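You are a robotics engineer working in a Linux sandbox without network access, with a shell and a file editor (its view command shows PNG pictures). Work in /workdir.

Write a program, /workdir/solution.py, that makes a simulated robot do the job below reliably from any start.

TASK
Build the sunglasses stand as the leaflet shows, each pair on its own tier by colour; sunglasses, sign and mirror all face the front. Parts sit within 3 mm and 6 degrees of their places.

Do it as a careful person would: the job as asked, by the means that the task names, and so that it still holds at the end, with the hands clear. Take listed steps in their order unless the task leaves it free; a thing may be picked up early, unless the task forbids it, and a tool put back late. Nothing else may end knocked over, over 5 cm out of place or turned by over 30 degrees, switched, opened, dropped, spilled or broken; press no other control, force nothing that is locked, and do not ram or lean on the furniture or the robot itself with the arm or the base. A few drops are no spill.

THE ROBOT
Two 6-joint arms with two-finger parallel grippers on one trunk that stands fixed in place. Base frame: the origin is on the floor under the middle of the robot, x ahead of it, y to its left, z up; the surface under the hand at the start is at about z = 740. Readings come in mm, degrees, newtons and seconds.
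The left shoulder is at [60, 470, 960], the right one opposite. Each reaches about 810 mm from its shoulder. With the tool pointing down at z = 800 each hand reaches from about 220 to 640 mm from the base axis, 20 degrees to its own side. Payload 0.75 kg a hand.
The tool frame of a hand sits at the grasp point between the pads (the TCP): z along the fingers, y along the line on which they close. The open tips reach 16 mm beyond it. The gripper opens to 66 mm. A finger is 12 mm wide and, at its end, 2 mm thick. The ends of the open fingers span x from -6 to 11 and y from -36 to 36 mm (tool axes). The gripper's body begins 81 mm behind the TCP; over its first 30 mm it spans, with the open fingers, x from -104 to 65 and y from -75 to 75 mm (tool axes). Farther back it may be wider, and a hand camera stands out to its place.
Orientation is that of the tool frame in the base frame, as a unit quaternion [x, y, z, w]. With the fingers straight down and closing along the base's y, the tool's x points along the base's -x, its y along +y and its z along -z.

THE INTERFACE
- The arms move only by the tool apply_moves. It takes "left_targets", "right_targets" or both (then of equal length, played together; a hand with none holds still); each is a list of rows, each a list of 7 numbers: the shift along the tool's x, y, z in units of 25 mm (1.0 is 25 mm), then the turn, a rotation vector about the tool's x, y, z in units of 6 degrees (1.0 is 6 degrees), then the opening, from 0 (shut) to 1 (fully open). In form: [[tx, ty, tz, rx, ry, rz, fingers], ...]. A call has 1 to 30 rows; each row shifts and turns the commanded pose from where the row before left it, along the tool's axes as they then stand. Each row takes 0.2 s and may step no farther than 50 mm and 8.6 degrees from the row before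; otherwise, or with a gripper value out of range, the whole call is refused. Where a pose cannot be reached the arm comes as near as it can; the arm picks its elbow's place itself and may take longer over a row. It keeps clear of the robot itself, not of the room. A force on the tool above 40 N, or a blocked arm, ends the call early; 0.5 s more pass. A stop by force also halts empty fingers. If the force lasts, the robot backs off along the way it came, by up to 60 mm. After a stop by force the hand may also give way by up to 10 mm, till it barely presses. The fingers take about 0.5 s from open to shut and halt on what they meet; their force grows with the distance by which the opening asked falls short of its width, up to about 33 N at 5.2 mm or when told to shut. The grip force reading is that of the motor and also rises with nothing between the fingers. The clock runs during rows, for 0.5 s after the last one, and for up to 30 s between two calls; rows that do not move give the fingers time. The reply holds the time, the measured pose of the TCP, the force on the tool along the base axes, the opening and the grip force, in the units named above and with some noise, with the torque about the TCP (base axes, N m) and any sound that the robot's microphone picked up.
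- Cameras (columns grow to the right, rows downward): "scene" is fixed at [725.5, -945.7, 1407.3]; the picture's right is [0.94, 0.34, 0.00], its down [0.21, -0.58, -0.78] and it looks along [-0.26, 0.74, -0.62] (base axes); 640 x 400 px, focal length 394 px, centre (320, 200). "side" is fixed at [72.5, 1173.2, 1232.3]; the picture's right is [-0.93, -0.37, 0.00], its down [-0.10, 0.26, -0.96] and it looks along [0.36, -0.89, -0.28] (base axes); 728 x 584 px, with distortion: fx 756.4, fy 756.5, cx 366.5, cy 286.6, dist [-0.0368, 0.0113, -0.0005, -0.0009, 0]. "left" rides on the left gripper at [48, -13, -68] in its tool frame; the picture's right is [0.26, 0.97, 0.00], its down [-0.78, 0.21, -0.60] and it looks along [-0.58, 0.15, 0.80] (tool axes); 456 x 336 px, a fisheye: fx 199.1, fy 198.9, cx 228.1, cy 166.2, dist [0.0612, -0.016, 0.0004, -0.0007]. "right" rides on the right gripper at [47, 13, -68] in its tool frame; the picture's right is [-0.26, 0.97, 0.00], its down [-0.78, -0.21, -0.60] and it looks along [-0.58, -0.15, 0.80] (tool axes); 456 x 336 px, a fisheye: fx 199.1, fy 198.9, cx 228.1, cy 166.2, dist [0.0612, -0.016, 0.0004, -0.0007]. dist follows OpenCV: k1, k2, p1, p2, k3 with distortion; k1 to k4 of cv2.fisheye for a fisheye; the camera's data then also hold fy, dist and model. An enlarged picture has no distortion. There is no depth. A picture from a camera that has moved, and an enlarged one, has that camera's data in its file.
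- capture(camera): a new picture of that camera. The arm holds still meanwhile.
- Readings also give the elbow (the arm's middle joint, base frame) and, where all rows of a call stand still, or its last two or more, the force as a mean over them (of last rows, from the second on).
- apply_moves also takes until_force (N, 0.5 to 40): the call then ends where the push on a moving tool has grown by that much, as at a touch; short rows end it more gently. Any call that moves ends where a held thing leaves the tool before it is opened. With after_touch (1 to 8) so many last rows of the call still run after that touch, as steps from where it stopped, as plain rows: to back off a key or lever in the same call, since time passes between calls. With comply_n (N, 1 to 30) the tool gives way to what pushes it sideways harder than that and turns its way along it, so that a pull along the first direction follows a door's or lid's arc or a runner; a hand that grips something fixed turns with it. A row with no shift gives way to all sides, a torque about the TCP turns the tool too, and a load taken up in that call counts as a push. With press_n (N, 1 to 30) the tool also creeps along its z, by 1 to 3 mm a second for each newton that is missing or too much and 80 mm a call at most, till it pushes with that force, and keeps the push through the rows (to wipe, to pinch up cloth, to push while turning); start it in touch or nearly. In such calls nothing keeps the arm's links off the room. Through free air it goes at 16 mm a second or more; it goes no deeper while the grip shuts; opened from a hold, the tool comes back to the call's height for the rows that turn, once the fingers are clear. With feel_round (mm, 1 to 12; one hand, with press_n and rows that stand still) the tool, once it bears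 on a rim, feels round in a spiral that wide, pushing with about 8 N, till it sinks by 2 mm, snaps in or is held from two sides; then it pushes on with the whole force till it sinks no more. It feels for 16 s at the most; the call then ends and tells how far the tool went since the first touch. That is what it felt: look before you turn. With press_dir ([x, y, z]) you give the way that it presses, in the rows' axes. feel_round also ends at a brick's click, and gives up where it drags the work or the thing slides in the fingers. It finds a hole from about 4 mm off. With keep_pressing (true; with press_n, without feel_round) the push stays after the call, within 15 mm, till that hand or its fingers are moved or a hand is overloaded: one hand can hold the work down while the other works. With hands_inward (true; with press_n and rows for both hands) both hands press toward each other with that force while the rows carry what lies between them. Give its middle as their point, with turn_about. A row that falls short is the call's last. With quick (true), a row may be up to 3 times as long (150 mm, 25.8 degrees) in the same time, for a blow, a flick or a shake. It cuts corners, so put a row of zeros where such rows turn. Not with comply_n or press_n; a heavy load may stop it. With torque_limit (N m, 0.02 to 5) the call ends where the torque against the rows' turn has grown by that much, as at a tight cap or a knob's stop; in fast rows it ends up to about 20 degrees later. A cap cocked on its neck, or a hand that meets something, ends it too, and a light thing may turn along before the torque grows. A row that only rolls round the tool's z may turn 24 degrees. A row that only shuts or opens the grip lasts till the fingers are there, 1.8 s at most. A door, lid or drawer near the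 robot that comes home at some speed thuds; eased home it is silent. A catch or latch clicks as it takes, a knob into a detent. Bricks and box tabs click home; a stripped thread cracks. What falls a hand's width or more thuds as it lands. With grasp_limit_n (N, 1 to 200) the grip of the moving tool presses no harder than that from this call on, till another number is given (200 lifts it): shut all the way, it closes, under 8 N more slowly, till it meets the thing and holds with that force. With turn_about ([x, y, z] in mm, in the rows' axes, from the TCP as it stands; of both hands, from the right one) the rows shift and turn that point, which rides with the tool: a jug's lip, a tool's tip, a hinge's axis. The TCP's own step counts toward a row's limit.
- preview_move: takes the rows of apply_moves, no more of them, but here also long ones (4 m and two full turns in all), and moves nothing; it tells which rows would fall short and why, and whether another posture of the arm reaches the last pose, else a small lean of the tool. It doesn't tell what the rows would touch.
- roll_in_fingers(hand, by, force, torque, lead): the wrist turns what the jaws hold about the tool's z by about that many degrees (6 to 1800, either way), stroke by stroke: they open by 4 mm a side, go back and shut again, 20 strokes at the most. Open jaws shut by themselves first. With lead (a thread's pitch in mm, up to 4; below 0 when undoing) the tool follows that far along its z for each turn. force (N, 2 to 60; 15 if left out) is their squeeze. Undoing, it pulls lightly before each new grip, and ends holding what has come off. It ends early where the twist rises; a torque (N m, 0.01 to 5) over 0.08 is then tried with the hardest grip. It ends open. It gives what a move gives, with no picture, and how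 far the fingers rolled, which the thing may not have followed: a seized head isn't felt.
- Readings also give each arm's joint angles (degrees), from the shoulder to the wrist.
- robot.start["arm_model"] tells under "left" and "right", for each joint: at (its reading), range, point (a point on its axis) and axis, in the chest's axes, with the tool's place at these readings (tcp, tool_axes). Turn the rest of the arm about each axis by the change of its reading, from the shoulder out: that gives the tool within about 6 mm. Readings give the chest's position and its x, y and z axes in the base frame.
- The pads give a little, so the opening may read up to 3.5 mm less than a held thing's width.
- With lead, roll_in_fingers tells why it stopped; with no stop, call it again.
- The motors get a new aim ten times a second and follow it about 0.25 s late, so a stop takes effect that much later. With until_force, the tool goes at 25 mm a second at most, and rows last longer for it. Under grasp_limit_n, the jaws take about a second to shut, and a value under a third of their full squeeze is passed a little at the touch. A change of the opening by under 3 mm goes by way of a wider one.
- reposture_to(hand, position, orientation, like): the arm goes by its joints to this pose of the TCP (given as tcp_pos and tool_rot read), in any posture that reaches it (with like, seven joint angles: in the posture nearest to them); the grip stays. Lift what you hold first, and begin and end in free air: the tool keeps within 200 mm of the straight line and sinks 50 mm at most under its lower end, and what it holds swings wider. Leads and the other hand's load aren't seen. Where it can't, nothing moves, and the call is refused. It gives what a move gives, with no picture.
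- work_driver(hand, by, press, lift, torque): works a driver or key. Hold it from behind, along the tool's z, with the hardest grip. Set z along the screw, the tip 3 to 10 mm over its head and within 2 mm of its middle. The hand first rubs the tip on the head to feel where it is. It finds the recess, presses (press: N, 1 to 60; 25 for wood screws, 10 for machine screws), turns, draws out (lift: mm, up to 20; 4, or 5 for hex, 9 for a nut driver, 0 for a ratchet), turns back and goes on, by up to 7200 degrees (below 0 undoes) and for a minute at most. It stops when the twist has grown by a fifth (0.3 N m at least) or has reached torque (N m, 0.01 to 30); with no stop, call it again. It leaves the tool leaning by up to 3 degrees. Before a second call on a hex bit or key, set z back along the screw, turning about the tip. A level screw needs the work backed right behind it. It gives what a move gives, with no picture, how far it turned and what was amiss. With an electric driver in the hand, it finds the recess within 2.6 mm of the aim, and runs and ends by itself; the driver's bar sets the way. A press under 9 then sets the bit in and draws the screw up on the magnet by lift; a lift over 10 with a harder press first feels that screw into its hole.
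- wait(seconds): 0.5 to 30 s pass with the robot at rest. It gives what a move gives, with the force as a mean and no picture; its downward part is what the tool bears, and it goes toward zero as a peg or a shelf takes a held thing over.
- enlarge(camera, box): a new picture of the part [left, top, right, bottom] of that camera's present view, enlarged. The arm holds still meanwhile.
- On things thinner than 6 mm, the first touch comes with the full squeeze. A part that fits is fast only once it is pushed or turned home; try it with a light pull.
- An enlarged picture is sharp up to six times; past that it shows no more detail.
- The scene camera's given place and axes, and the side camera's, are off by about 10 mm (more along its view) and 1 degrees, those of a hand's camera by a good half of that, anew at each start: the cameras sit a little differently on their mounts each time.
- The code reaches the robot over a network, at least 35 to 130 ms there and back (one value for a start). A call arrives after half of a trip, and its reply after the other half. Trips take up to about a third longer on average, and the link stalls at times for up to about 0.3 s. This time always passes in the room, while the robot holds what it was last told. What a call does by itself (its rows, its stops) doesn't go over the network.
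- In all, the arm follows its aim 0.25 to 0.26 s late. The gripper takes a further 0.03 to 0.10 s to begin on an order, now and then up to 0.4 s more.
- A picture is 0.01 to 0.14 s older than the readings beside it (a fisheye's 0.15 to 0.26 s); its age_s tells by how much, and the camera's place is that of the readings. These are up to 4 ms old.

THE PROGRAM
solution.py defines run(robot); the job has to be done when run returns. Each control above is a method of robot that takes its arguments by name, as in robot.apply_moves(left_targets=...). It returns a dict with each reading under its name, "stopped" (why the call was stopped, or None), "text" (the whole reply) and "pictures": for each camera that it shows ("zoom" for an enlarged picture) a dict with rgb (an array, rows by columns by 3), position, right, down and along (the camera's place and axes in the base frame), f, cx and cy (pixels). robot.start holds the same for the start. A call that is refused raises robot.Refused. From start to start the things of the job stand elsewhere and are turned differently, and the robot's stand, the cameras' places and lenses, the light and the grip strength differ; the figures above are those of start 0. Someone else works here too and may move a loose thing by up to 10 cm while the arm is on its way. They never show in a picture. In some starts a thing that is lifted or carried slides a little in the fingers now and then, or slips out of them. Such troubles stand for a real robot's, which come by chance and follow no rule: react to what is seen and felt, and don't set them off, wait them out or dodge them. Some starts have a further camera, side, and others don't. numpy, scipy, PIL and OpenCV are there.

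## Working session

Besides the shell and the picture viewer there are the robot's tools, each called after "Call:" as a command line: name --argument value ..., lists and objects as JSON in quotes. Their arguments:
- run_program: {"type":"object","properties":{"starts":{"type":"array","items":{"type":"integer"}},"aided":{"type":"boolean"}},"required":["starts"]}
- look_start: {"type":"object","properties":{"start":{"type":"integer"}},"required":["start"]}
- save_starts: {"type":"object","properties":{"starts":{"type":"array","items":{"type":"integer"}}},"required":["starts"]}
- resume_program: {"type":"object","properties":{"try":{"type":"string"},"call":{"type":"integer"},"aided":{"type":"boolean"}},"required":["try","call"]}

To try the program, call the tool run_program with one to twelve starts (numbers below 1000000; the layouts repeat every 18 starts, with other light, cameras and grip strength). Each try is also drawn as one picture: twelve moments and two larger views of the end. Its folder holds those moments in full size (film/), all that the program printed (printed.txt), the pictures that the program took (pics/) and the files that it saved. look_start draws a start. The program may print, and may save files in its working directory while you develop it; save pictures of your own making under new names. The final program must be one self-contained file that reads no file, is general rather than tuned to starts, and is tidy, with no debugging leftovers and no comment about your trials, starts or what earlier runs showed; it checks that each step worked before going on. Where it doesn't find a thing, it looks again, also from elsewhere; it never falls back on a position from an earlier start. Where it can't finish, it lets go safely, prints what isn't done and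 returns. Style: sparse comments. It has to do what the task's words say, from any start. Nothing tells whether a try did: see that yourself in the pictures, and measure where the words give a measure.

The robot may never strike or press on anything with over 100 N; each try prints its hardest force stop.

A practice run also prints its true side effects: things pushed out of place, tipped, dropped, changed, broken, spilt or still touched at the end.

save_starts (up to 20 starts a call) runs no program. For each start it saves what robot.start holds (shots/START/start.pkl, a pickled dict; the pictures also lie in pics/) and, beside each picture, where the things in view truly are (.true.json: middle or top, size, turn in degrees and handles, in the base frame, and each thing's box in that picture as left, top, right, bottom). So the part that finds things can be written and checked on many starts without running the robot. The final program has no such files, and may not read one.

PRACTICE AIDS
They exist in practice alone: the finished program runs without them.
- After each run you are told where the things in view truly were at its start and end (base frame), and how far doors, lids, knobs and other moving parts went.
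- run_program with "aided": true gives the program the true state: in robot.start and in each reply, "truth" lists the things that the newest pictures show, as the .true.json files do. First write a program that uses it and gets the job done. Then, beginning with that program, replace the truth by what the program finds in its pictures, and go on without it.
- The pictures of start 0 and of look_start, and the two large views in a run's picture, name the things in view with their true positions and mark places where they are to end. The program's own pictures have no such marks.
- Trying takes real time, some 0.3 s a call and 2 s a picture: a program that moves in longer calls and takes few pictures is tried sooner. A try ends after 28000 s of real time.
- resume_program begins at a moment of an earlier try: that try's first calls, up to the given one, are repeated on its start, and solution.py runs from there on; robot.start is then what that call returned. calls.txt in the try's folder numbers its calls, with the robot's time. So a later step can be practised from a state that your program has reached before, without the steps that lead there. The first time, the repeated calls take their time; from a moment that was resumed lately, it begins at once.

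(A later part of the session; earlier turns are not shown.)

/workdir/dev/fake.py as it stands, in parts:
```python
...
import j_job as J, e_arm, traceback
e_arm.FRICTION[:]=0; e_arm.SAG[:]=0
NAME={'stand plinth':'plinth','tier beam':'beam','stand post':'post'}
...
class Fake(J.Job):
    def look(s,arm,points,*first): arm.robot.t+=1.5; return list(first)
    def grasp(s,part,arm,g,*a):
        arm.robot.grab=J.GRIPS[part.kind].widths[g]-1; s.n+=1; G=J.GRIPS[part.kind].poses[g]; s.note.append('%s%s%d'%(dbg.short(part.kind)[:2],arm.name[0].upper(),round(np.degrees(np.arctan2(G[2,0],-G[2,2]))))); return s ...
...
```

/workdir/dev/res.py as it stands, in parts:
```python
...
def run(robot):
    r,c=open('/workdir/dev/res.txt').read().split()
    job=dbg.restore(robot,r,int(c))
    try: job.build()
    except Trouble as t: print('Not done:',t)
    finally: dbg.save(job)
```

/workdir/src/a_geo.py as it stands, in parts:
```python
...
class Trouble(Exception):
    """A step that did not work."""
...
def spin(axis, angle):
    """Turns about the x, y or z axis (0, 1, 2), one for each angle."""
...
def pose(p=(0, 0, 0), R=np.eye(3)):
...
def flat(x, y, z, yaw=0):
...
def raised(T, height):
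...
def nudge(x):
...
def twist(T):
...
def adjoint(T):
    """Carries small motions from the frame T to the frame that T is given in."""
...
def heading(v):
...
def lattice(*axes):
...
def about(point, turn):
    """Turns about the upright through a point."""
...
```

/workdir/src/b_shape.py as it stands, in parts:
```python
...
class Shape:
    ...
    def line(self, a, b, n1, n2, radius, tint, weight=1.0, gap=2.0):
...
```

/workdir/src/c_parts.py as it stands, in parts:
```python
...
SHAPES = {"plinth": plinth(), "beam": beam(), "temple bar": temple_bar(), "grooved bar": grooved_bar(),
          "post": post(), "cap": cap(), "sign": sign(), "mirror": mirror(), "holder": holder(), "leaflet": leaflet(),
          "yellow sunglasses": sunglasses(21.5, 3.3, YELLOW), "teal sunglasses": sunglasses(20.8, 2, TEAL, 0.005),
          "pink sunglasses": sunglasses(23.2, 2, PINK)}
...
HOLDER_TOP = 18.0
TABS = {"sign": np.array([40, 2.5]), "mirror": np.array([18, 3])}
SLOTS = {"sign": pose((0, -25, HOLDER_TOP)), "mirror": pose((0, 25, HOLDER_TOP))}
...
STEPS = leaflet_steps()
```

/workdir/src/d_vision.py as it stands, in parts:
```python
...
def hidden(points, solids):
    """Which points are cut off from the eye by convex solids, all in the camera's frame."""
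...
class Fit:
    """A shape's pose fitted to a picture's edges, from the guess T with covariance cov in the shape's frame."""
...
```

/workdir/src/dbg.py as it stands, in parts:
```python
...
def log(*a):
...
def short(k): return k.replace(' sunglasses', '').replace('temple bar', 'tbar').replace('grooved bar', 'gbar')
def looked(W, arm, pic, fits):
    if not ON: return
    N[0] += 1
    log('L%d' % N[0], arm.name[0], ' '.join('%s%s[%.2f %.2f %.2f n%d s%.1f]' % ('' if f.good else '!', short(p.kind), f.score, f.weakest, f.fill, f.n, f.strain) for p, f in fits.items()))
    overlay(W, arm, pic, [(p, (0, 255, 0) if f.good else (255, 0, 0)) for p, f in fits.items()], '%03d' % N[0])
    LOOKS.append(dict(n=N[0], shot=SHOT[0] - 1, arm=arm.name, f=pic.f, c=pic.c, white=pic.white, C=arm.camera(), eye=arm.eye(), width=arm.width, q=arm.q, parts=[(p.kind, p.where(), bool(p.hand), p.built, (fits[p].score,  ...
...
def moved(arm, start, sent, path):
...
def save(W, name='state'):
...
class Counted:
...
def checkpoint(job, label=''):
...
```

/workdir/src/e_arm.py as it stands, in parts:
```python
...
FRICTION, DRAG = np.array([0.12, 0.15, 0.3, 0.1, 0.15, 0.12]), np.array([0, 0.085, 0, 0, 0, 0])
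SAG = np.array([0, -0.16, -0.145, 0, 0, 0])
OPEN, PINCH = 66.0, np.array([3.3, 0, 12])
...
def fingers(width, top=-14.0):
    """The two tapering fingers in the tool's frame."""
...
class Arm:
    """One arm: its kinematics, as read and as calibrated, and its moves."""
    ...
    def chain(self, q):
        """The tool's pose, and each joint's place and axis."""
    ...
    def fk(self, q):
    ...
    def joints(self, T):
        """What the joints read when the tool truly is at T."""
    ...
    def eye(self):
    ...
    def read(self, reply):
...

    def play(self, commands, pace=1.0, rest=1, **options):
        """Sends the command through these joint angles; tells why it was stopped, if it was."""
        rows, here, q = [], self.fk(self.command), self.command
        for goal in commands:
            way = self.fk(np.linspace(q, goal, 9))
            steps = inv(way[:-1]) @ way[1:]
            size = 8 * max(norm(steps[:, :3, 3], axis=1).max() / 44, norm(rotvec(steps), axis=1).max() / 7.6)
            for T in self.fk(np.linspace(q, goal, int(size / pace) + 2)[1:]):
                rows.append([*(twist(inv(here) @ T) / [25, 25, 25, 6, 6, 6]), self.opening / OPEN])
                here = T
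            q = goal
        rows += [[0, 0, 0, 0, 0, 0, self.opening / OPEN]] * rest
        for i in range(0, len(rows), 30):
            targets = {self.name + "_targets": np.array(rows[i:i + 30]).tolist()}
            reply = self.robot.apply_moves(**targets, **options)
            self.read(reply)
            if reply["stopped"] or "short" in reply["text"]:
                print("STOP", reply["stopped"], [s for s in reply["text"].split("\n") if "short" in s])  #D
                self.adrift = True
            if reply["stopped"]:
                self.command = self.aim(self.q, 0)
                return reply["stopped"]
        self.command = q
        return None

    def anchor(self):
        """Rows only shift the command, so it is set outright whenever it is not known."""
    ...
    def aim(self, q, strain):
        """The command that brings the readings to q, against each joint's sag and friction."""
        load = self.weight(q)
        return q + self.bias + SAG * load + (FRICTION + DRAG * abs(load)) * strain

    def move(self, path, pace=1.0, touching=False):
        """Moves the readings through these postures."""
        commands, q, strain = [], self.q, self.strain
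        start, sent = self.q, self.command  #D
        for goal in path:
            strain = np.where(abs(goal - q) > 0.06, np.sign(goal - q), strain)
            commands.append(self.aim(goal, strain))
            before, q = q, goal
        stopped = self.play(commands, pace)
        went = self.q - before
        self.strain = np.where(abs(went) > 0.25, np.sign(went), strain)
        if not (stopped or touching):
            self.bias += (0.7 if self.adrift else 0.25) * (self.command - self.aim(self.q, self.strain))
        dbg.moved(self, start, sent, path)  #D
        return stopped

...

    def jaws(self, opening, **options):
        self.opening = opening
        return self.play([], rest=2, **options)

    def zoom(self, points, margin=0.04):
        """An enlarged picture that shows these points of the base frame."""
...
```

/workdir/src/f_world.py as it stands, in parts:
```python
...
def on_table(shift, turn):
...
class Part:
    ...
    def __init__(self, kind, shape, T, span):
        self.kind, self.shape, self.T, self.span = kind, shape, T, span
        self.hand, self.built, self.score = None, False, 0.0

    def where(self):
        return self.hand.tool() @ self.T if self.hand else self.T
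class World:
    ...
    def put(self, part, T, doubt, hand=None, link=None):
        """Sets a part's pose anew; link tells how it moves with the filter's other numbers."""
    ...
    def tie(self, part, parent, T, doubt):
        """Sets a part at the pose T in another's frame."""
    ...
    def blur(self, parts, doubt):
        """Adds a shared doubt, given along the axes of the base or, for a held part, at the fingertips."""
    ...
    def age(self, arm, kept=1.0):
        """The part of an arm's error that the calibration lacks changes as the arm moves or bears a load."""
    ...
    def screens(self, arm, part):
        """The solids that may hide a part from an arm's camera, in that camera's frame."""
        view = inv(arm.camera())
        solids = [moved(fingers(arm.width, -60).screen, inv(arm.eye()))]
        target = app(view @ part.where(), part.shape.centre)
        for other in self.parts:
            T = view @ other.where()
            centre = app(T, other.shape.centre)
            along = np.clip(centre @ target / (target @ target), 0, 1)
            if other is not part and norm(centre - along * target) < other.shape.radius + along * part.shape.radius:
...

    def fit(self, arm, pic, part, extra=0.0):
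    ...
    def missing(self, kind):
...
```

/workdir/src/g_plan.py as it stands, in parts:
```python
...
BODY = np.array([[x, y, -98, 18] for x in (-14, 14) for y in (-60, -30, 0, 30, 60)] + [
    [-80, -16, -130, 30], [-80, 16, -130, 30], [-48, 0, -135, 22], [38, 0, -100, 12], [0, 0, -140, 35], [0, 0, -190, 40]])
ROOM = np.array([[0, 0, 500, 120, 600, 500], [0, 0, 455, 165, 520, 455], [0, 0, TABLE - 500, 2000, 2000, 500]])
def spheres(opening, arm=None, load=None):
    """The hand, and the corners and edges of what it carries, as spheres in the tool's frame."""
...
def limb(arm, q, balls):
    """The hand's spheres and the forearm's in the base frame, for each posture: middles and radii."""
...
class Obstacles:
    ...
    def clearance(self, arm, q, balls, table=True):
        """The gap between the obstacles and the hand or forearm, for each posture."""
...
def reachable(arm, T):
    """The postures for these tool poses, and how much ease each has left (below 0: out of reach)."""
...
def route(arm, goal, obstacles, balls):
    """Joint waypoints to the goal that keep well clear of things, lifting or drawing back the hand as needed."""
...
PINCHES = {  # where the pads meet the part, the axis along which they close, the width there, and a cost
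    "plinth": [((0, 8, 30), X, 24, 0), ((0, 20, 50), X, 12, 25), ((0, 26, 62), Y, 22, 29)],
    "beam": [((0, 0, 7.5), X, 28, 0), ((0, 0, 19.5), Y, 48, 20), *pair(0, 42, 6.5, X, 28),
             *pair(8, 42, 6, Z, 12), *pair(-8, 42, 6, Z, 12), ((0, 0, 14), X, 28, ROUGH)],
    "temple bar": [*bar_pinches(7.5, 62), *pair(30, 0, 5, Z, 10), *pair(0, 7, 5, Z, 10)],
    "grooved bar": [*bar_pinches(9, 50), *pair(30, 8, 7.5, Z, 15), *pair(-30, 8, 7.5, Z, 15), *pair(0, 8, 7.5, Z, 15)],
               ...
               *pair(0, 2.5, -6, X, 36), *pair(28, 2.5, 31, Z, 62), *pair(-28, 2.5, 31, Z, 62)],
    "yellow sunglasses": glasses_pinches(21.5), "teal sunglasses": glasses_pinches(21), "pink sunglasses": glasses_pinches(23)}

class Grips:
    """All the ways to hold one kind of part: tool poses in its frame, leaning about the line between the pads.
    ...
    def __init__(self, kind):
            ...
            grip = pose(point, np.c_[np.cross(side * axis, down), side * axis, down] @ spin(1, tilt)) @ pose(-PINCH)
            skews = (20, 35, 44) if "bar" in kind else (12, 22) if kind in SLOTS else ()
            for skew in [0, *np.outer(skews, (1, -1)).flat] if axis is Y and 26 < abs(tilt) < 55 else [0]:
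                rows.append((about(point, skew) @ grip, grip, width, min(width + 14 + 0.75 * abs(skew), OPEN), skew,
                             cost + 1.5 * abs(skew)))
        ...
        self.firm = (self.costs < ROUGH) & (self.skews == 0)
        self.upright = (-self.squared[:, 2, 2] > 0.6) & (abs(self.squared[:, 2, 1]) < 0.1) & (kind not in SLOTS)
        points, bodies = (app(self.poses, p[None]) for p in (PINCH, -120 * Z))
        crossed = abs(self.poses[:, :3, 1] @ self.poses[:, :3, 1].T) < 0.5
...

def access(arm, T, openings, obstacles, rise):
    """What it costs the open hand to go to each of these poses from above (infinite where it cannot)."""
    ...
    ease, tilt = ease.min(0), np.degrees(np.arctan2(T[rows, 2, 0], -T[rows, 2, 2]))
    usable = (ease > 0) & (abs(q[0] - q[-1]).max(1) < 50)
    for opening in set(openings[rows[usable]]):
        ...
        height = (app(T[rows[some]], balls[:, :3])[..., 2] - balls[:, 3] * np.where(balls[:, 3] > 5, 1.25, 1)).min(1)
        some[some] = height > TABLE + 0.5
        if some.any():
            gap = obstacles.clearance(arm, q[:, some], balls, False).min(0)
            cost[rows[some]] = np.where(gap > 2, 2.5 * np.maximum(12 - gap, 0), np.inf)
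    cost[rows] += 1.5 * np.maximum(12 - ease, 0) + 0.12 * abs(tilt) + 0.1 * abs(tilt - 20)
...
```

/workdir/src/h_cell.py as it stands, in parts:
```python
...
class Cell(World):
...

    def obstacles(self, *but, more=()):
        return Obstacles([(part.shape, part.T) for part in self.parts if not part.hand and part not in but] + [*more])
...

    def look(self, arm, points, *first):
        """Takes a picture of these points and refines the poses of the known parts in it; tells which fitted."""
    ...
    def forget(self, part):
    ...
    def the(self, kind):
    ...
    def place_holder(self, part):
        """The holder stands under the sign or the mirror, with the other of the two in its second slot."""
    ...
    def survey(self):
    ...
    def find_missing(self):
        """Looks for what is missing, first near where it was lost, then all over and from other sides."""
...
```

```bash
cd /workdir; python - <<'E'
p='src/g_plan.py'; s=open(p).read()
s=s.replace('''            skews = (20, 35, 44) if "bar" in kind else (12, 22) if kind in SLOTS else ()
            for skew in [0, *np.outer(skews, (1, -1)).flat] if axis is Y and 26 < abs(tilt) < 55 else [0]:
''','''            for skew in (0, -20, 20, -35, 35, -44, 44) if "bar" in kind and axis is Y and 26 < abs(tilt) < 55 else (0,):
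''')
s=s.replace('''        self.upright = (-self.squared[:, 2, 2] > 0.6) & (abs(self.squared[:, 2, 1]) < 0.1) & (kind not in SLOTS)
''','''        lowest = (app(self.squared, hands[free, :, :3])[..., 2] - hands[free, :, 3]).min(1)
        self.upright = (self.squared[:, 2, 2] < -0.55) & (lowest > 0.5) & (kind not in SLOTS)
''')
open(p,'w').write(s)

p='src/e_arm.py'; s=open(p).read()
s=s.replace('''SAG = np.array([0, -0.16, -0.145, 0, 0, 0])''','''GIVE = np.array([0.16, 0.16, 0.145, 0.5, 0.5, 0.5])''')
s=s.replace('''    def play(self, commands, pace=1.0, rest=1, **options):
        """Sends the command through these joint angles; tells why it was stopped, if it was."""
        rows, here, q = [], self.fk(self.command), self.command
        for goal in commands:''','''    def play(self, commands, rest=1, **options):
        """Sends the command through these joint angles, each at its pace; tells why it was stopped, if it was."""
        rows, here, q = [], self.fk(self.command), self.command
        for goal, pace in commands:''')
s=s.replace("return q + self.bias + SAG * load +","return q + self.bias - GIVE * load +")
a=s.index('    def move(self'); b=s.index('    def jaws(')
s=s[:a]+'''    def move(self, path, pace=1.0, push=None):
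        """Moves the readings through these postures; with push, in touch, it ends bearing down with so many newtons."""
        commands, q, strain = [], self.q, self.strain
        start, sent = self.q, self.command  #D
        for goal in path:
            wanted = np.where(abs(goal - q) > 0.06, np.sign(goal - q), strain)
            if (wanted != strain)[1:3].any() and (pace < 1 or not commands):
                commands.append((self.aim(q, np.where(wanted == strain, wanted, 0.7 * wanted)), max(pace, 0.5)))
            commands.append((self.aim(goal, wanted), pace))
            before, q, strain = q, goal, wanted
        if push:
            T, places, axes = self.chain(q)
            torque = (np.cross(T[:3, 3] - places, -push * Z) * axes).sum(1) / 1000
            commands.append((self.aim(q, strain) + GIVE * torque, pace))
        stopped = self.play(commands)
        went = self.q - before
        self.strain = np.where(abs(went) > 0.25, np.sign(went), strain)
        if push is None and not stopped:
            self.bias += (0.7 if self.adrift else 0.25) * (self.command - self.aim(self.q, self.strain))
        dbg.moved(self, start, sent, path)  #D
        return stopped

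    def relax(self):
        self.strain = np.zeros(6)
        self.play([(self.aim(self.q, 0), 0.5)])

'''+s[b:]
open(p,'w').write(s)

p='src/f_world.py'; s=open(p).read()
s=s.replace('''        self.hand, self.built, self.score = None, False, 0.0
''','''        self.hand, self.built, self.score = None, False, 0.0
        self.parent = self.place = None
''')
s=s.replace('''        solids = [moved(fingers(arm.width, -60).screen, inv(arm.eye()))]
''','''        solids = [moved(fingers(other.width, -60).screen, view @ other.tool()) for other in self.arms]
''')
open(p,'w').write(s)

p='src/h_cell.py'; s=open(p).read()
a=s.index('    def obstacles('); b=s.index('    def look(')
s=s[:a]+'''    def obstacles(self, *but, more=(), **others):
        things = [(part.shape, part.T) for part in self.parts if not part.hand and part not in but]
        return Obstacles(things + [*more], **others)

    def hand(self, arm):
        return spheres(max(arm.opening, arm.width), arm, arm.held and (arm.held.shape, arm.held.T))

    def other(self, arm):
        return self.arms[arm is self.arms[0]]

    def travel(self, arm, goal, alone=True):
        """Takes an arm to a posture by a free way; unless both are to work together, the other makes room."""
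        other = self.other(arm)
        if alone and abs(other.q - other.home).max() > 5:
            self.travel(other, other.home, False)
        if arm.adrift:
            arm.anchor()
        path = route(arm, goal, self.obstacles(balls=limb(other, other.q, self.hand(other))), self.hand(arm))
        if not path:
            raise Trouble("no free way for the %s arm" % arm.name)
        if arm.move(path):
            raise Trouble("the %s arm was stopped on its way" % arm.name)

    def reach(self, arm, T, pace=0.5, push=None):
        """Moves the tool to the pose T in a straight line."""
        here = arm.tool()
        way = twist(inv(here) @ T)
        n = 1 + int(max(norm(way[:3]) / 12, norm(way[3:]) / 4))
        q, ease = reachable(arm, np.array([here @ nudge(way * (i + 1) / n) for i in range(n)]))
        if ease.min() < -9:
            raise Trouble("out of the %s arm's reach" % arm.name)
        if arm.move(q, pace, push):
            raise Trouble("the %s arm was stopped" % arm.name)

'''+s[b:]
open(p,'w').write(s)
E
cat > src/i_hands.py <<'E'
from h_cell import *  #D

# ---------------------------------------------------------------- picking and placing

GRIPS = {kind: Grips(kind) for kind in PINCHES}
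HOVER = 55
IN_GRIP = np.array([0.7, 0.15, 0.7, 0.3, 1.5, 0.3])


def behind(T, distance):
    return T @ pose(np.multiply.outer(distance, -Z))


class Hands(Cell):
    """Picks parts up, slides them, sets them down and passes them from hand to hand."""

    def costs(self, kind, T, obstacles, rise=HOVER, only=True):
        """What each grip of each arm costs on a part that lies at T."""
        grips = GRIPS[kind]
        rows, costs = np.flatnonzero(only & (grips.costs >= 0)), np.full((2, len(grips.costs)), np.inf)
        costs[:, rows] = [access(arm, T @ grips.poses[rows], grips.openings[rows], obstacles, rise) for arm in self.arms]
        return costs + grips.costs

    def watch(self, arm, part, *others, around=None):
        points = app(part.where(), part.shape.corners)
        if around is not None:
            points = np.r_[points, app(around, lattice((-45, 45), (-45, 45), (-25, 10)))]
        return self.look(arm, points, part, *others)

    def check_held(self, arm, *others, around=None):
        self.blur([arm.held], IN_GRIP)
        seen = self.watch(arm, arm.held, *others, around=around)
        if arm.held not in seen:
            raise Trouble("the %s does not show in the hand" % arm.held.kind)
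        return seen

    def close_on(self, part, arm, g, skew=0):
        """Takes the open hand the last way to a grip and shuts it; a skewed hand turns the part square to the pads."""
        grips = GRIPS[part.kind]
        grip, width, opening = grips.squared[g], grips.widths[g], arm.opening
        point = app(grip, PINCH)
        for _ in range(4):
            self.reach(arm, part.T @ about(point, skew) @ grip, 0.3)
            miss = app(inv(part.T) @ arm.tool(), PINCH) - point
            dbg.log("  at grip", miss)  #D
            if norm(miss[:2]) < 2 and abs(miss[2]) < 1.2:
                break
        arm.jaws(0)
        dbg.log("  width", arm.width, width)  #D
        if not -4.5 < arm.width - width < 2 + 0.4 * abs(skew) or arm.width < 1:
            arm.jaws(opening)
            raise Trouble("the fingers missed the %s" % part.kind)
        shift = app(inv(arm.tool()) @ part.T, point) - PINCH
        left = np.sign(skew) * np.clip(3 * (arm.width - width + 0.8), 0, abs(skew))
        doubt = np.array([2, 0.3, 2, 0.6, 2, 0.6]) + abs(skew) * np.array([0.05, 0.02, 0.03, 0.1, 0.05, 0.1])
        self.put(part, pose(shift * [1, 0, 1]) @ inv(about(point, left) @ grip), doubt, arm)
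        arm.held, arm.grip, arm.wide = part, g, opening

    def grasp(self, part, arm, g, skew=0):
        """Takes the open hand down to a part by sight and grips it."""
        grips = GRIPS[part.kind]
        dbg.log("GRASP", part.kind, arm.name, g, part.T[:3, 3], "tilt", np.degrees(np.arcsin((part.T @ grips.poses[g])[2, 0])).round(), "skew", grips.skews[g], "at", app(grips.poses[g], PINCH))  #D
        grip, arm.opening = about(app(grips.poses[g], PINCH), skew) @ grips.poses[g], grips.openings[g] + 0.5 * abs(skew)
        self.travel(arm, arm.joints(raised(part.T @ grip, HOVER)))
        self.blur([part], on_table(1, 1))
        if part not in self.watch(arm, part):
            raise Trouble("the %s is not where it was" % part.kind)
        if np.isinf(access(arm, (part.T @ grip)[None], np.array([arm.opening]), self.obstacles(part), HOVER, -4)[0]):
            raise Trouble("the %s has moved" % part.kind)
        self.reach(arm, raised(part.T @ grip, 25))
        self.reach(arm, raised(part.T @ grip, 5 + 0.4 * abs(grips.skews[g])))
        if part not in self.watch(arm, part):
            raise Trouble("the %s does not show between the fingers" % part.kind)
        self.close_on(part, arm, g, skew + grips.skews[g])

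    def pick(self, part, arm, g):
        self.grasp(part, arm, g)
        self.reach(arm, raised(arm.tool(), HOVER - 10))
        self.check_held(arm)
        dbg.log("  held", twist(pose(-PINCH) @ part.T @ GRIPS[part.kind].squared[g] @ pose(PINCH)))  #D

    def carry(self, arm, goal, pace=0.2, push=None):
        """Takes the held part to a pose; tells by how much the readings miss it."""
        self.reach(arm, goal @ inv(arm.held.T), pace, push)
        miss = twist(inv(goal) @ arm.held.where())
        dbg.log("  carry", " " if push is None else "T", miss, arm.force)  #D
        return miss

    def release(self, arm):
        part, T = arm.held, arm.held.where()
        arm.jaws(arm.wide)
        arm.held = None
        self.put(part, T, np.array([2, 2, 2, 1, 1, 1.5]))
        return part

    def drag(self, part, arm, g, goal, skew=0):
        """Slides a part over the table in the grip, without lifting it."""
        self.grasp(part, arm, g, skew)
        lead = np.zeros(3)
        for _ in range(4):
            self.carry(arm, pose(lead) @ goal, 0.15, 0)
            miss = (goal - part.where())[:3, 3] * [1, 1, 0]
            lead += 0.8 * miss
            if norm(miss) < 4 or norm(lead) > 40:
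                break
        arm.relax()
        self.release(arm)
        self.put(part, flat(*part.T[:2, 3], TABLE + HOLDER_TOP * (part.kind in SLOTS), heading(part.T[:3, 0])),
                 on_table(4, 4))
        if part.kind in SLOTS:
            self.place_holder(part)
        self.reach(arm, raised(arm.tool(), HOVER))
        self.watch(arm, part)

    def set_down(self, arm, goal):
        self.travel(arm, arm.joints(raised(goal, 35) @ inv(arm.held.T)))
        self.check_held(arm)
        self.carry(arm, raised(goal, 7))
        self.carry(arm, raised(goal, -1), push=2)
        part = self.release(arm)
        self.put(part, flat(*part.T[:2, 3], TABLE, heading(part.T[:3, 0])), on_table(3, 2))
        self.reach(arm, raised(arm.tool(), HOVER))
        self.watch(arm, part)

    def meeting(self, giver, costs):
        """A pose in the air for the held part and a grip on it for the other hand, given what each grip costs."""
        part, taker, obstacles = giver.held, self.other(giver), self.obstacles()
        grips, own = GRIPS[part.kind], spheres(giver.wide, giver)
        own = Obstacles([], (app(inv(part.T), own[:, :3]), own[:, 3]), ROOM[:0])
        hands = np.array([spheres(opening, taker) for opening in grips.openings])
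        gaps = own.distance(app(behind(grips.poses, np.array([[0], [20], [45]])), hands[..., :3]), hands[..., 3]).min(0)
        costs = np.where((gaps > 7) & (grips.skews == 0), costs + 2 * np.maximum(25 - gaps, 0), np.inf)
        T = pose(RNG.uniform((300, -200, 850), (540, 200, 1150), (5000, 3)), Rotation.random(5000, RNG).as_matrix())

        def effort(arm, tools):
            q, ease = reachable(arm, behind(tools, np.array([[0], [45]])))
            ease = np.where(abs(q[0] - q[1]).max(1) < 30, ease.min(0), -1)
            return q, np.where(ease > 3, 1.5 * np.maximum(20 - ease, 0) + 15 * (1 + tools[:, 2, 2]), np.inf)

        q, cost = effort(giver, T @ inv(part.T))
        rows = np.flatnonzero(np.isfinite(cost))
        rows = rows[obstacles.clearance(giver, q[:, rows], self.hand(giver)).min(0) > 35]
        best = (np.inf,)
        for g in np.argsort(costs)[:60]:
            if costs[g] < best[0]:
                other_q, total = effort(taker, T[rows] @ grips.poses[g])
                total += cost[rows] + costs[g]
                for i in np.argsort(total)[:6]:
                    arms = Obstacles([], limb(giver, q[0, rows[i]], spheres(giver.wide, giver)[-len(BODY):]))
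                    if (total[i] < best[0] and obstacles.clearance(taker, other_q[:, i], hands[g]).min() > 35
                            and arms.clearance(taker, other_q[:, i], hands[g][-len(BODY):]).min() > 25):
                        best = total[i], q[0, rows[i]], g
        if np.isinf(best[0]):
            raise Trouble("no way to pass the %s to the other hand" % part.kind)
        dbg.log("PASS", part.kind, giver.name, round(best[0]), "gap", gaps[best[2]].round(), giver.tool(best[1])[:3, 3], "at", app(grips.poses[best[2]], PINCH))  #D
        return best[1:]

    def hand_over(self, giver, costs):
        part, taker = giver.held, self.other(giver)
        q, g = self.meeting(giver, costs)
        self.travel(giver, q)
        self.check_held(giver)
        hold, grip, taker.opening = part.T, GRIPS[part.kind].poses[g], GRIPS[part.kind].openings[g]
        self.put(part, part.where(), np.array([3, 3, 3, 1, 1, 1]))
        giver.held = None
        try:
            self.travel(taker, taker.joints(behind(part.T @ grip, 45)), False)
            for distance in (22, 4):
                if part not in self.watch(taker, part):
                    raise Trouble("the %s does not show in the other hand" % part.kind)
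                self.reach(taker, behind(part.T @ grip, distance), 0.3)
            self.close_on(part, taker, g)
        except Trouble:
            if part not in self.parts:
                self.parts.append(part)
            self.put(part, hold, IN_GRIP, giver)
            giver.held = part
            self.reach(taker, behind(taker.tool(), 25))
            raise
        giver.jaws(giver.wide)
        self.reach(giver, behind(giver.tool(), 45), 0.3)
        self.travel(giver, giver.home, False)
        self.check_held(taker)
E
cat > src/i_join.py <<'E'
from i_hands import *  #D

# ---------------------------------------------------------------- joining

PLAY = {"beam": (0.3, 0.3, 0.1, 0.15, 0.15, 1.3), "sign": (0.3, 0.3, 0.2, 1.5, 0.3, 0.3),
        "mirror": (0.3, 0.3, 0.2, 1.5, 0.3, 0.6), "sunglasses": (1, 1, 0.3, 0.4, 0.4, 0.8)}


def play_of(part):
    return np.array(PLAY.get(part.kind.split()[-1], (0.25, 0.25, 0.1, 0.2, 0.2, 0.9)))


def misfit(part):
    return twist(inv(part.parent.T @ part.place) @ part.where())


class Joiner(Hands):
    """Fits parts into the stand."""

    def __init__(self, robot):
        super().__init__(robot)
        self.stand = []

    def loosen(self):
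        """After a touch each part of the stand may lie anywhere within its play."""
        offsets = [np.clip(misfit(part), -2 * play_of(part), 2 * play_of(part)) for part in self.stand[1:]]
        self.blur(self.stand[:1], on_table(0.7, 0.3))
        for part, offset in zip(self.stand[1:], offsets):
            kept = 1 if "sunglasses" in part.kind else 0.6
            self.tie(part, part.parent, part.place @ nudge(kept * offset), play_of(part))

    def squared(self, T, limit):
        """The pose T turned about its upright, by no more than the limit, to run with the plinth."""
        turn = (heading((inv(T) @ self.stand[0].T)[:3, 0]) + 90) % 180 - 90
        return T @ flat(0, 0, 0, np.clip(turn, -limit, limit))

    def peek(self, arm, goal, height, parent):
        """The posture beside the goal from which the camera sees most of what is to take the held part."""
        points = app(parent.T, parent.shape.edges[:, :3])
        points = points[np.argsort(norm(points - goal[:3, 3] - 15 * Z, axis=1))[:200:2]]
        shifts = np.r_[[0 * X], 45 * spin(2, np.arange(0, 360, 45))[:, :, 0]] + height * Z
        T = goal @ pose(shifts) @ inv(arm.held.T)
        q, ease = reachable(arm, T)
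        solids = np.r_[moved(arm.held.shape.screen, arm.held.T), fingers(arm.width, -60).screen]
        shows = [1 - hidden(app(inv(t @ arm.eye()), points), moved(solids, inv(arm.eye()))).mean() for t in T]
        free = (ease > 0) & (self.obstacles().clearance(arm, q, self.hand(arm)) > 12)
        return q[np.argmax(np.where(free, shows, 0) + 0.05 * (np.arange(len(q)) == 0))]

    def lower(self, arm, goal, heights):
        """Comes down over a pose without ever rising, as a joint that turns back first loses its way."""
        height = (arm.held.where() - goal)[2, 3]
        for i, step in enumerate([*heights, heights[-1], heights[-1]]):
            miss = self.carry(arm, raised(goal, min(step, height - 0.7)))
            height = (arm.held.where() - goal)[2, 3]
            if i >= len(heights) - 1 and (norm(miss[:2]) < 0.9 or height < heights[-1] - 1.2):
                break

    def enter_slot(self, arm, goal, depth):
        """Dips one corner of a tab into its slot, slides it against two walls and rights it there."""
        half = TABS[arm.held.kind]

        def leaning(signs, x, y, z, pitch, roll):
            corner = np.r_[signs * half, -depth]
            R = spin(1, signs[0] * np.degrees(pitch / half[0] / 2)) @ spin(0, -signs[1] * roll)
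            return goal @ pose(np.r_[signs * (half + [x, y]), z], R) @ pose(-corner)

        def ease(signs):
            q, ease = reachable(arm, leaning(signs, -4, -half[1], 0, 8, 20)[None] @ inv(arm.held.T))
            return min(ease[0], self.obstacles().clearance(arm, q, spheres(arm.width, arm))[0])

        signs = max(lattice((1, -1), (1, -1)), key=ease)
        self.lower(arm, leaning(signs, -4, -half[1], 0, 8, 20), (8, 3))
        for stage in ((-4, -half[1], -2.5, 8, 20), (-4, 1.5, -4, 8, 16), (-4, 1, -4.5, 8, 3), (2.5, 0.5, -5, 8, 0),
                      (1.5, 0, -8, 4, 0)):
            self.carry(arm, leaning(signs, *stage), 0.1, 0)

    def enter_over(self, arm, goal, depth):
        self.lower(arm, goal, (depth + 5.5, depth + 3))
        self.carry(arm, raised(goal, max(depth - 5, 0)), 0.1, 0)

    def height_over(self, arm, parent, place, depth):
        """How high the held part truly stands over its place. A beam tips under it, which only a picture shows."""
        part = arm.held
        pic = arm.zoom(np.r_[app(parent.T @ place, lattice((-45, 45), (-25, 25), (0, 15))), [parent.T[:3, 3]]])
        self.age(arm)
        self.blur([part], IN_GRIP)
        self.track(arm, pic, part)
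        held, fits = inv(arm.eye()) @ part.T, []
        for height, aside in ((0, 0.7), (depth, 2)):
            root = adjoint(place) * [aside, aside, 1.5, 2.5, 1.5, 1.5]
            fits.append(Fit(pic, parent.shape, held @ pose(-height * Z) @ inv(place), root @ root.T, self.screens(arm, parent)))
        dbg.log("  over", [(round(f.score, 2), f.n, f.n and (inv(f.T @ place) @ held)[:3, 3]) for f in fits])  #D
        best = max(fits, key=lambda fit: fit.score)
        return (inv(best.T @ place) @ held)[2, 3] if best.good else 0

    def go_in(self, arm, parent, place, depth, stray):
        """One try at putting the held part in; tells whether it went home."""
        part = arm.held
        goal = self.squared(parent.T @ place, 0.4) @ pose(stray)
        (self.enter_slot if part.kind in TABS else self.enter_over)(arm, goal, depth)
        if (part.where() - goal)[2, 3] > max(depth - 2.5, 3):
            return False
        goal = self.squared(self.squared(parent.T, 1.5 * ("bar" in part.kind)) @ place, 1)
        for push in (1, 3, 5):
            if self.carry(arm, goal, 0.12, push)[2] < 2:
                break
        height = (part.where() - goal)[2, 3]
        if "bar" in part.kind:
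            height = self.height_over(arm, parent, place, depth)
        dbg.log("  home %.1f" % height)  #D
        return height < 4

    def let_go(self, arm, depth):
        """Opens the hand and looks whether the part sits in its place; if not, grips it again."""
        part, g, score, tool = arm.held, arm.grip, arm.held.score, arm.tool()
        self.release(arm)
        part.built = True
        for rise in (28, 55):
            self.reach(arm, raised(tool, rise))
            self.loosen()
            self.blur([part], np.array([1, 1, 1, 1, 1, 1]))
            seen = part in self.watch(arm, part, part.parent, around=part.parent.T @ part.place)
            miss = abs(misfit(part))
            dbg.log("  RESULT", part.kind, seen, "%.2f %.2f" % (part.score, score), misfit(part))  #D
            if seen and part.score > 0.72 * min(score, 0.6) and norm(miss[:2]) < 2.2 and miss[2] < 2 and miss[3:].max() < 4:
                self.reach(arm, raised(tool, HOVER + 5))
                return True
        part.built = False
        if not seen or miss[3:].max() > 8:
            self.put(part, raised(part.parent.T @ part.place, depth / 2), np.array([2, 2, 3, 2, 2, 2]))
        self.reach(arm, raised(part.T @ GRIPS[part.kind].poses[g], 8))
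        self.close_on(part, arm, g)
        return False

    def insert(self, arm, parent, place, depth):
        """Fits the held part at its place in the parent's frame."""
        part = arm.held
        part.parent, part.place = parent, place
        for attempt in range(8):
            self.loosen()
            if attempt % 2 == 0:
                self.travel(arm, self.peek(arm, parent.T @ place, depth + 28, parent))
                if parent not in self.check_held(arm, parent, around=parent.T @ place):
                    raise Trouble("the %s does not show" % parent.kind)
                self.carry(arm, raised(parent.T @ place, depth + 20), 0.5)
            self.carry(arm, raised(parent.T @ place, depth + 10))
            self.check_held(arm, parent, around=parent.T @ place)
            dbg.checkpoint(self, "enter")  #D
            stray = (attempt > 2) * spin(2, 150 * attempt)[:, 0]
            home = self.go_in(arm, parent, place, depth, stray)
            dbg.log("  try", attempt, home)  #D
            if home and self.let_go(arm, depth):
                self.stand.append(part)
                return
            self.carry(arm, raised(part.where(), depth + 18 - misfit(part)[2]), 0.3)
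        raise Trouble("the %s does not go in" % part.kind)
E
cat > src/j_job.py <<'E'
from i_join import *  #D

# ---------------------------------------------------------------- the job

RESTAGE, HANDOVER = 50, 110


def stand_at(T):
    poses = [T]
    for _, parent, place, _ in STEPS[1:]:
        poses.append(poses[parent] @ pose(place))
    return [(SHAPES[step[0]], T) for step, T in zip(STEPS, poses)]


def turns(kind):
    return np.array([np.eye(4), HALF_TURN][:2 if SHAPES[kind].period == 180 else 1])


def track_between(start, end):
    n = 2 + int(norm((end - start)[:3, 3]) / 25)
    return pose(np.linspace(start[:3, 3], end[:3, 3], n), start[:3, :3])


def detours(kind, placing):
    """What it costs each arm to get on from each grip: by setting the part down, and by passing it over."""
    grips = GRIPS[kind]
    parked = np.where(grips.upright, (placing + grips.costs).min() + RESTAGE, np.inf)
    passed = np.full_like(placing, np.inf)
    for _ in range(2):
        taken = np.minimum(np.minimum(placing, parked), passed) + np.where(grips.skews, np.inf, grips.costs)
        passed = np.array([np.where(grips.shareable, costs, np.inf).min(1) for costs in taken[::-1]]) + HANDOVER
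    return parked, passed


class Job(Joiner):
    def __init__(self, robot):
        super().__init__(robot)
        self.site = self.track_to_site = None

    def loose(self, kind=None):
        return [p for p in self.parts if not p.built and p.kind in PINCHES and kind in (None, p.kind)]

    def fixtures(self, more=()):
        return Obstacles([(p.shape, p.T) for p in self.parts if p.kind in ("holder", "leaflet")] + [*more])

    def placing(self, kind, goal, obstacles, depth):
        """What each grip of each arm costs at the goal."""
        grips = GRIPS[kind]
        costs = [self.costs(kind, T, obstacles, depth + 30, grips.firm) for T in goal @ turns(kind)]
        return np.min(costs, 0) - grips.costs

    def in_the_way(self, site):
        """The things that stand on the plinth's way to the site, or too near it."""
        plinth = self.the("plinth")

        def gap(part):
            local = app(inv(track_between(plinth.T, site)), app(part.T, part.shape.edges[::6, :3]))
            gaps = norm(np.maximum(abs(local[..., :2]) - [60, 86], 0), axis=-1)
            return min(gaps[1:].min() - 10, (gaps[-1] - np.where(local[-1, :, 2] > 40, 35, 0)).min())
        staying = norm((site - plinth.T)[:3, 3]) < 1
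        return [part for part in self.parts if part is not plinth and gap(part) < (-9 if staying else 0)]

    def choose_site(self):
        """Where the stand is easiest to build. The plinth is too heavy to lift, so it keeps its heading."""
        here, fixtures, taking = self.the("plinth").T, self.fixtures(), {}
        for kind, grips in GRIPS.items():
            costs = [self.costs(kind, part.T, fixtures, only=grips.firm) - grips.costs for part in self.loose(kind)]
            taking[kind] = np.minimum(costs, HANDOVER if kind in SLOTS else RESTAGE).mean(0) + grips.costs
        sites = [here] + [pose((x, y, TABLE), here[:3, :3]) for x, y in lattice(range(330, 520, 30), range(-170, 200, 30))]
        efforts = [sum(30 if part.kind in PINCHES and part.kind not in SLOTS else np.inf for part in self.in_the_way(site))
                   + 40 * (site is not here) + 0.1 * norm((site - here)[:3, 3]) for site in sites]
        best, chosen = np.inf, None
        for i in np.argsort(efforts):
            cost, stand = efforts[i], stand_at(sites[i])
            if app(sites[i], SHAPES["plinth"].corners)[:, 0].min() < 245 and i:
                continue
            for n in (18, 1, 3, 13, 4, 14, 5, 15, 17, 2, 16):
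                if cost < best:
                    kind, _, _, depth = STEPS[n]
                    cost += (self.placing(kind, stand[n][1], self.fixtures(stand[:n]), depth) + taking[kind]).min()
            if cost < best:
                best, chosen = cost, sites[i]
        dbg.log("SITE", chosen is not None and chosen[:2, 3], heading(here[:3, 0]), best)  #D
        if chosen is None:
            raise Trouble("there is no place where the arms can build the stand")
        return chosen

    def park(self, arm, onward=None):
        """Sets the held part down on a free spot, off the site, from which it can be taken on its onward way."""
        part, grips, plinth = arm.held, GRIPS[arm.held.kind], self.the("plinth")
        onward = np.tile(np.where(grips.firm, 0, np.inf), (2, 1)) if onward is None else onward
        track = [(plinth.shape, T) for T in track_between(plinth.T, self.site)] if plinth else []
        now, later = self.obstacles(), self.obstacles(more=stand_at(self.site) + track)
        spots = pose(RNG.uniform((290, -700, TABLE), (680, 500, TABLE), (6000, 3)), spin(2, RNG.uniform(0, 360, 6000)))
        spots = spots[reachable(arm, spots @ inv(part.T))[1] > 6]
        ahead = np.where(grips.upright, onward + grips.costs + 20 * (1 + grips.poses[:, 2, 2]), np.inf)
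        ahead = np.min([np.where(reachable(self.arms[a], spots @ grips.poses[g])[1] > 8, ahead[a, g], np.inf)
                        for a in (0, 1) for g in np.argsort(ahead[a])[:12]], 0)
        outline = app(spots, part.shape.edges[::len(part.shape.edges) // 40, :3])
        room = np.where(outline[..., 0].min(1) > 255, later.distance(outline, table=False), 0)
        bound = 0.02 * norm((spots - part.where())[:, :2, 3], axis=1) + np.where(room > 14, 0.8 * (50 - room), np.inf)
        best, chosen = np.inf, None
        for n, i in enumerate(np.argsort(bound + ahead)[:200]):
            cost = bound[i] + access(arm, (spots[i] @ inv(part.T))[None], np.array([arm.wide]), now, HOVER)[0]
            if cost < best and (n < 15 or chosen is None):
                cost += (self.costs(part.kind, spots[i], later, only=np.isfinite(onward).any(0)) + onward).min()
                best, chosen = (cost, spots[i]) if cost < best else (best, chosen)
        if chosen is None:
            raise Trouble("there is no room to set the %s down" % part.kind)
        dbg.log("PARK", part.kind, chosen[:2, 3], round(best))  #D
        self.set_down(arm, chosen)

    def holding(self):
        return next((arm for arm in self.arms if arm.held), None)

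    def take(self, parts, onward):
        """Picks up the one of these parts that costs least, with what each grip costs afterwards."""
        costs = np.array([self.costs(part.kind, part.T, self.obstacles(part)) + onward for part in parts])
        if np.isinf(costs.min()):
            raise Trouble("the %s is out of reach" % parts[0].kind)
        i, a, g = np.unravel_index(costs.argmin(), costs.shape)
        self.pick(parts[i], self.arms[a], g)

    def bring(self, kind, goal, depth):
        """Gets a part of this kind into a hand so that it can go to the goal; tells the arm and the part's turn."""
        grips = GRIPS[kind]
        placing = self.placing(kind, goal, self.obstacles(), depth)
        parked, passed = detours(kind, placing)
        onward = np.minimum(np.minimum(placing, parked), passed)
        for _ in range(8):
            arm = self.holding()
            if not arm:
                self.take(self.loose(kind), onward)
                continue
            if arm.held.kind != kind:
                self.park(arm)
                continue
            a, g = self.arms.index(arm), arm.grip
            T = goal @ turns(kind) @ inv(arm.held.T)
            direct = access(arm, T, np.full(len(T), arm.wide), self.obstacles(), depth + 30, -3)
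            if grips.firm[g] and direct.min() < min(parked[g], passed[a, g], 1000) + 20:
                return arm, turns(kind)[direct.argmin()]
            if parked[g] < passed[a, g]:
                self.park(arm, placing)
            else:
                self.hand_over(arm, onward[1 - a] + grips.costs)
        raise Trouble("no way to bring the %s" % kind)

    def turn_holder(self):
        """Where the sign or the mirror is out of reach, the holder is turned and drawn in a little by the sign."""
        sign, holder, grips = self.the("sign"), self.the("holder"), GRIPS["sign"]
        others, apart = self.obstacles(sign), self.obstacles(*map(self.the, ("holder", *SLOTS)))

        def price(move):
            around = self.obstacles(*self.loose(), holder, more=[(SHAPES["holder"], move @ holder.T)])
            return sum(self.costs(kind, move @ self.the(kind).T, around, only=GRIPS[kind].firm).min() for kind in SLOTS)
        if price(np.eye(4)) < 75:
            return
        options, arm = [], min(self.arms, key=lambda arm: norm(arm.shoulder - sign.T[:3, 3]))
        for skew, far, turn in lattice((0, -10, 10, -20, 20), (0, 15, 30), (0, -45, 45)):
            turned = about(sign.T[:3, 3], skew)
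            move = pose(far * spin(2, heading(arm.shoulder - sign.T[:3, 3]) + turn)[:, 0]) @ turned
            cost = sum(access(arm, T @ sign.T @ grips.poses, grips.openings + 0.5 * abs(skew), others, HOVER)
                       for T in (turned, move)) + np.where(grips.firm, 0, np.inf)
            room = apart.distance(app(move @ holder.T, holder.shape.edges[:, :3]), table=False)
            options.append((price(move) + 0.3 * (cost.min() + far + abs(skew)) + 5 * max(5 - room, 0), cost.argmin(), move, skew))
        cost, g, move, skew = min(options, key=lambda option: option[0])
        dbg.log("HOLDER", price(np.eye(4)), cost, skew, (move @ holder.T - holder.T)[:2, 3])  #D
        if cost < price(np.eye(4)):
            self.drag(sign, arm, g, move @ sign.T, skew)

    def lay_plinth(self):
        plinth = self.the("plinth")
        for _ in range(4):
            self.site = self.choose_site()
            while self.holding() or self.in_the_way(self.site):
                if not self.holding():
                    part = min(self.in_the_way(self.site), key=lambda p: self.costs(p.kind, p.T, self.obstacles(p)).min())
                    self.take([part], np.where(GRIPS[part.kind].upright, 0, np.inf))
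                self.park(self.holding())
            if norm((self.site - plinth.T)[:3, 3]) < 10:
                break
            track = track_between(plinth.T, self.site)
            costs = np.maximum.accumulate([self.costs("plinth", T, self.obstacles(plinth)) for T in track])
            costs = costs[1:] + 20 * np.arange(len(track) - 1)[::-1, None, None]
            if not np.isfinite(costs.min()):
                raise Trouble("the plinth cannot be moved")
            i, a, g = np.unravel_index(costs.argmin(), costs.shape)
            self.drag(plinth, self.arms[a], g, track[i + 1])
        plinth.built, self.site = True, plinth.T
        self.stand.append(plinth)

    def add_part(self, kind, parent, place, depth):
        dbg.checkpoint(self, kind)  #D
        parent, plinth = self.stand[parent], self.stand[0]
        place = next(turn for turn in (np.eye(4), HALF_TURN) if (parent.T @ turn)[:3, 0] @ plinth.T[:3, 0] > 0) @ pose(place)
        arm, turn = self.bring(kind, parent.T @ place, depth)
        self.insert(arm, parent, place @ turn, depth)

    def recover(self):
        """After a mishap: finds out what the hands hold, lifts them clear and looks for what is missing."""
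        for arm in self.arms:
            if arm.held:
                arm.jaws(0)
            if arm.held and arm.width < 1.5:
                self.forget(arm.held)
                arm.held = None
            if self.obstacles().clearance(arm, arm.q[None], self.hand(arm))[0] < 25:
                self.reach(arm, raised(arm.tool(), 40))
        self.find_missing()

    def build(self):
        dbg.checkpoint(self, "start")  #D
        for _ in range(8):
            try:
                if not self.stand:
                    self.turn_holder()
                    self.lay_plinth()
                for step in STEPS[len(self.stand):]:
                    self.add_part(*step)
                self.travel(self.arms[0], self.arms[0].home)
                return
            except Trouble as trouble:
                dbg.log("TROUBLE", trouble)  #D
                print(trouble)
                self.recover()
                if any(self.missing(kind) for kind in PINCHES):
                    raise


def run(robot):
    robot = dbg.Counted(robot)  #D
    job = Job(robot)
    try:
        job.survey()
        dbg.save(job, "survey")  #D
        job.build()
    except Trouble as trouble:
        print("Not done:", trouble)
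    finally:  #D
        dbg.save(job)  #D
E
python - <<'E'
p='/workdir/src/g_plan.py'; s=open(p).read()
s=s.replace("def access(arm, T, openings, obstacles, rise):","def access(arm, T, openings, obstacles, rise, margin=0):").replace("usable = (ease > 0) &","usable = (ease > margin) &").replace("some[some] = height > TABLE + 0.5","some[some] = height > TABLE + 0.5 + margin / 2").replace("np.where(gap > 2, 2.5","np.where(gap > 2 + margin / 2, 2.5")
open(p,'w').write(s)
p='/workdir/dev/fake.py'; s=open(p).read()
s=s.replace("e_arm.FRICTION[:]=0; e_arm.SAG[:]=0","e_arm.FRICTION[:]=0; e_arm.GIVE[:]=0; e_arm.DRAG[:]=0; e_arm.Arm.anchor=lambda s:None")
a=s.index("    def grasp("); b=s.index("EXTRA=")
s=s[:a]+'''    def close_on(s,part,arm,g,*a):
        arm.robot.grab=J.GRIPS[part.kind].widths[g]-1; s.n+=1; G=J.GRIPS[part.kind].poses[g]; part.score=.6; s.note.append('%s%s%d%s'%(dbg.short(part.kind)[:2],arm.name[0].upper(),round(np.degrees(np.arctan2(G[2,0],-G[2,2]))),'s'*int(J.GRIPS[part.kind].skews[g]!=0))); return super().close_on(part,arm,g,*a)
    def set_down(s,*a): s.note[-1]='('+s.note[-1]+')'; return super().set_down(*a)
    def hand_over(s,*a): s.note.append('PASS'); return super().hand_over(*a)
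    def height_over(s,*a): return 0
    def recover(s): raise
'''+s[b:]
open(p,'w').write(s)
E
cd dev; (python fake.py "range(0,9)" > /tmp/f1 2>&1 &  python fake.py "range(9,18)" > /tmp/f2 2>&1; wait); cat /tmp/f1 /tmp/f2 | cut -c1-290
```

```text
0 cpu 18 robot 969 picks 24 [360.  10.]  (teL0) (poR0) plR0 siL18 beR9 tbR0 gbR0 yeL9 poR0 beR9 tbR0 (gbR45s) gbR9 teL18 poR27 beR36 tbR-9 (gbR45s) gbR18 (piL0) piL27 poL-45 caR-27 miL36
no free way for the right arm
1 cpu 12 robot 537 picks 14 [360. -50.] TROUBLE no free way for the right arm (poR0) (beR0) plR9 siL-9 beR0 tbR9 gbR36 yeL-9 poR0 beR0 tbR18 (gbR27s) gbR0 teR-18
2 cpu 13 robot 880 picks 21 [360.  10.]  (poR0) plL45 siL0 beR9 tbR18 gbR9 yeL0 poR9 beR9 tbR27 (gbR45s) gbR0 teL0 poR18 beR27 tbR36 gbR36 piL9 poR36 caR36 miL36
the grooved bar is out of reach
3 cpu 9 robot 594 picks 14 [459. -16.] TROUBLE the grooved bar is out of reach siL0 beR9 tbR0 gbR27 yeL18 poR9 beR18 tbR0 gbR-36 teL18 poR18 beR-27 (tbR36s) tbR9
4 cpu 13 robot 893 picks 20 [330.  10.]  plR0 siL18 beR0 tbR-27 gbR18 yeL0 poR0 beR18 tbR27 gbR18 teL9 poR27 beR18 (tbR36s) tbL36 gbR27 piL45 poR-54 caR45 miL45
the grooved bar is out of reach
5 cpu 13 robot 690 picks 17 [360. -80.] TROUBLE the grooved bar is out of reach (poR0) plR0 siL9 beR0 tbR0 gbR0 yeL18 poR0 beR0 (tbR-45s) tbR0 gbR0 teL18 poR18 beR0 (tbR45s) tbR9
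out of the right arm's reach
6 cpu 15 robot 719 picks 17 [330. -20.] TROUBLE out of the right arm's reach (teL0) (poR0) plR0 siL-27 beR0 tbR18 gbR0 yeL18 poR0 beR0 tbR36 gbR18 (teL0) teL27 poR0 beR45 tbR36
there is no room to set the temple bar down
7 cpu 19 robot 318 picks 9 [352.  30.] TROUBLE there is no room to set the temple bar down siL9 (teR0) (poR0) (piL0) (poR-9) plR-45 siL0 beR9 tbR0
the grooved bar is out of reach
8 cpu 16 robot 648 picks 16 [ 330. -110.] TROUBLE the grooved bar is out of reach (gbR0) plR0 siL0 beR0 tbR0 gbR0 yeL18 poR0 beR0 tbR0 gbR0 teR0 poR-9 beR27 (tbR45s) tbR0
9 cpu 13 robot 1054 picks 23 [577. 121.]  siL36 beL18 (tbR0) tbL-18 gbL18 yeL27 poL27 beL-36 (tbR0) tbL18 gbL45 teL27 poL18 beL-45 (tbR45s) tbL18 (gbR45s) gbL36 piL36 poL36 (caR0) caL45 miL54
the sign is out of reach
10 cpu 5 robot 0 picks 0 [446. -86.] TROUBLE the sign is out of reach 
there is no room to set the temple bar down
11 cpu 14 robot 246 picks 7 [390.  10.] TROUBLE there is no room to set the temple bar down (poL0) (teL0) (poL0) plR36 siL27 beR9 tbR0
12 cpu 12 robot 878 picks 22 [360.  70.]  (teL0) (piL0) plL9 siL0 beR18 tbR9 gbR18 yeL0 poL0 beR18 tbR9 gbR27 teL0 poR27 beR27 tbR18 (gbR-45) gbR36 piL9 poR-27 caR45 miL18
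out of the right arm's reach
13 cpu 14 robot 637 picks 15 [330. -20.] TROUBLE out of the right arm's reach (poR0) plR27 siL-27 beR0 tbR18 gbR0 yeL18 poL0 beR0 tbR36 gbR0 teL27 poR0 beR9 tbR36
the post is out of reach
14 cpu 9 robot 725 picks 17 [432. -35.] TROUBLE the post is out of reach siL0 beR9 tbR18 gbR27 yeL9 poR9 beR18 tbR27 (gbR45s) gbR0 teL18 poL36 beR27 tbR36 (gbR36s) gbR9 piL27
15 cpu 15 robot 923 picks 22 [360. -50.]  (teL0) (piL9) (poL36) plR45 siL0 beR0 tbR0 gbR0 yeL0 poR18 beR0 tbR9 gbR36 teL9 poL27 beR9 tbR18 gbR27 piL18 poL-54 caR27 miL54
there is no room to set the temple bar down
16 cpu 18 robot 424 picks 11 [330.  10.] TROUBLE there is no room to set the temple bar down (teL0) (poR0) plR27 siL18 beR0 tbR-27 gbR27 yeL0 poL0 beR9 tbR0
17 cpu 13 robot 930 picks 23 [360. -80.]  siL36 (poR0) plR0 siL27 beR0 tbR0 gbR0 yeL18 poR0 beR0 tbR0 gbR0 teL18 poR0 beR0 (tbR45s) tbR9 (gbR45s) gbR0 piL27 poL36 caR18 miL54
```

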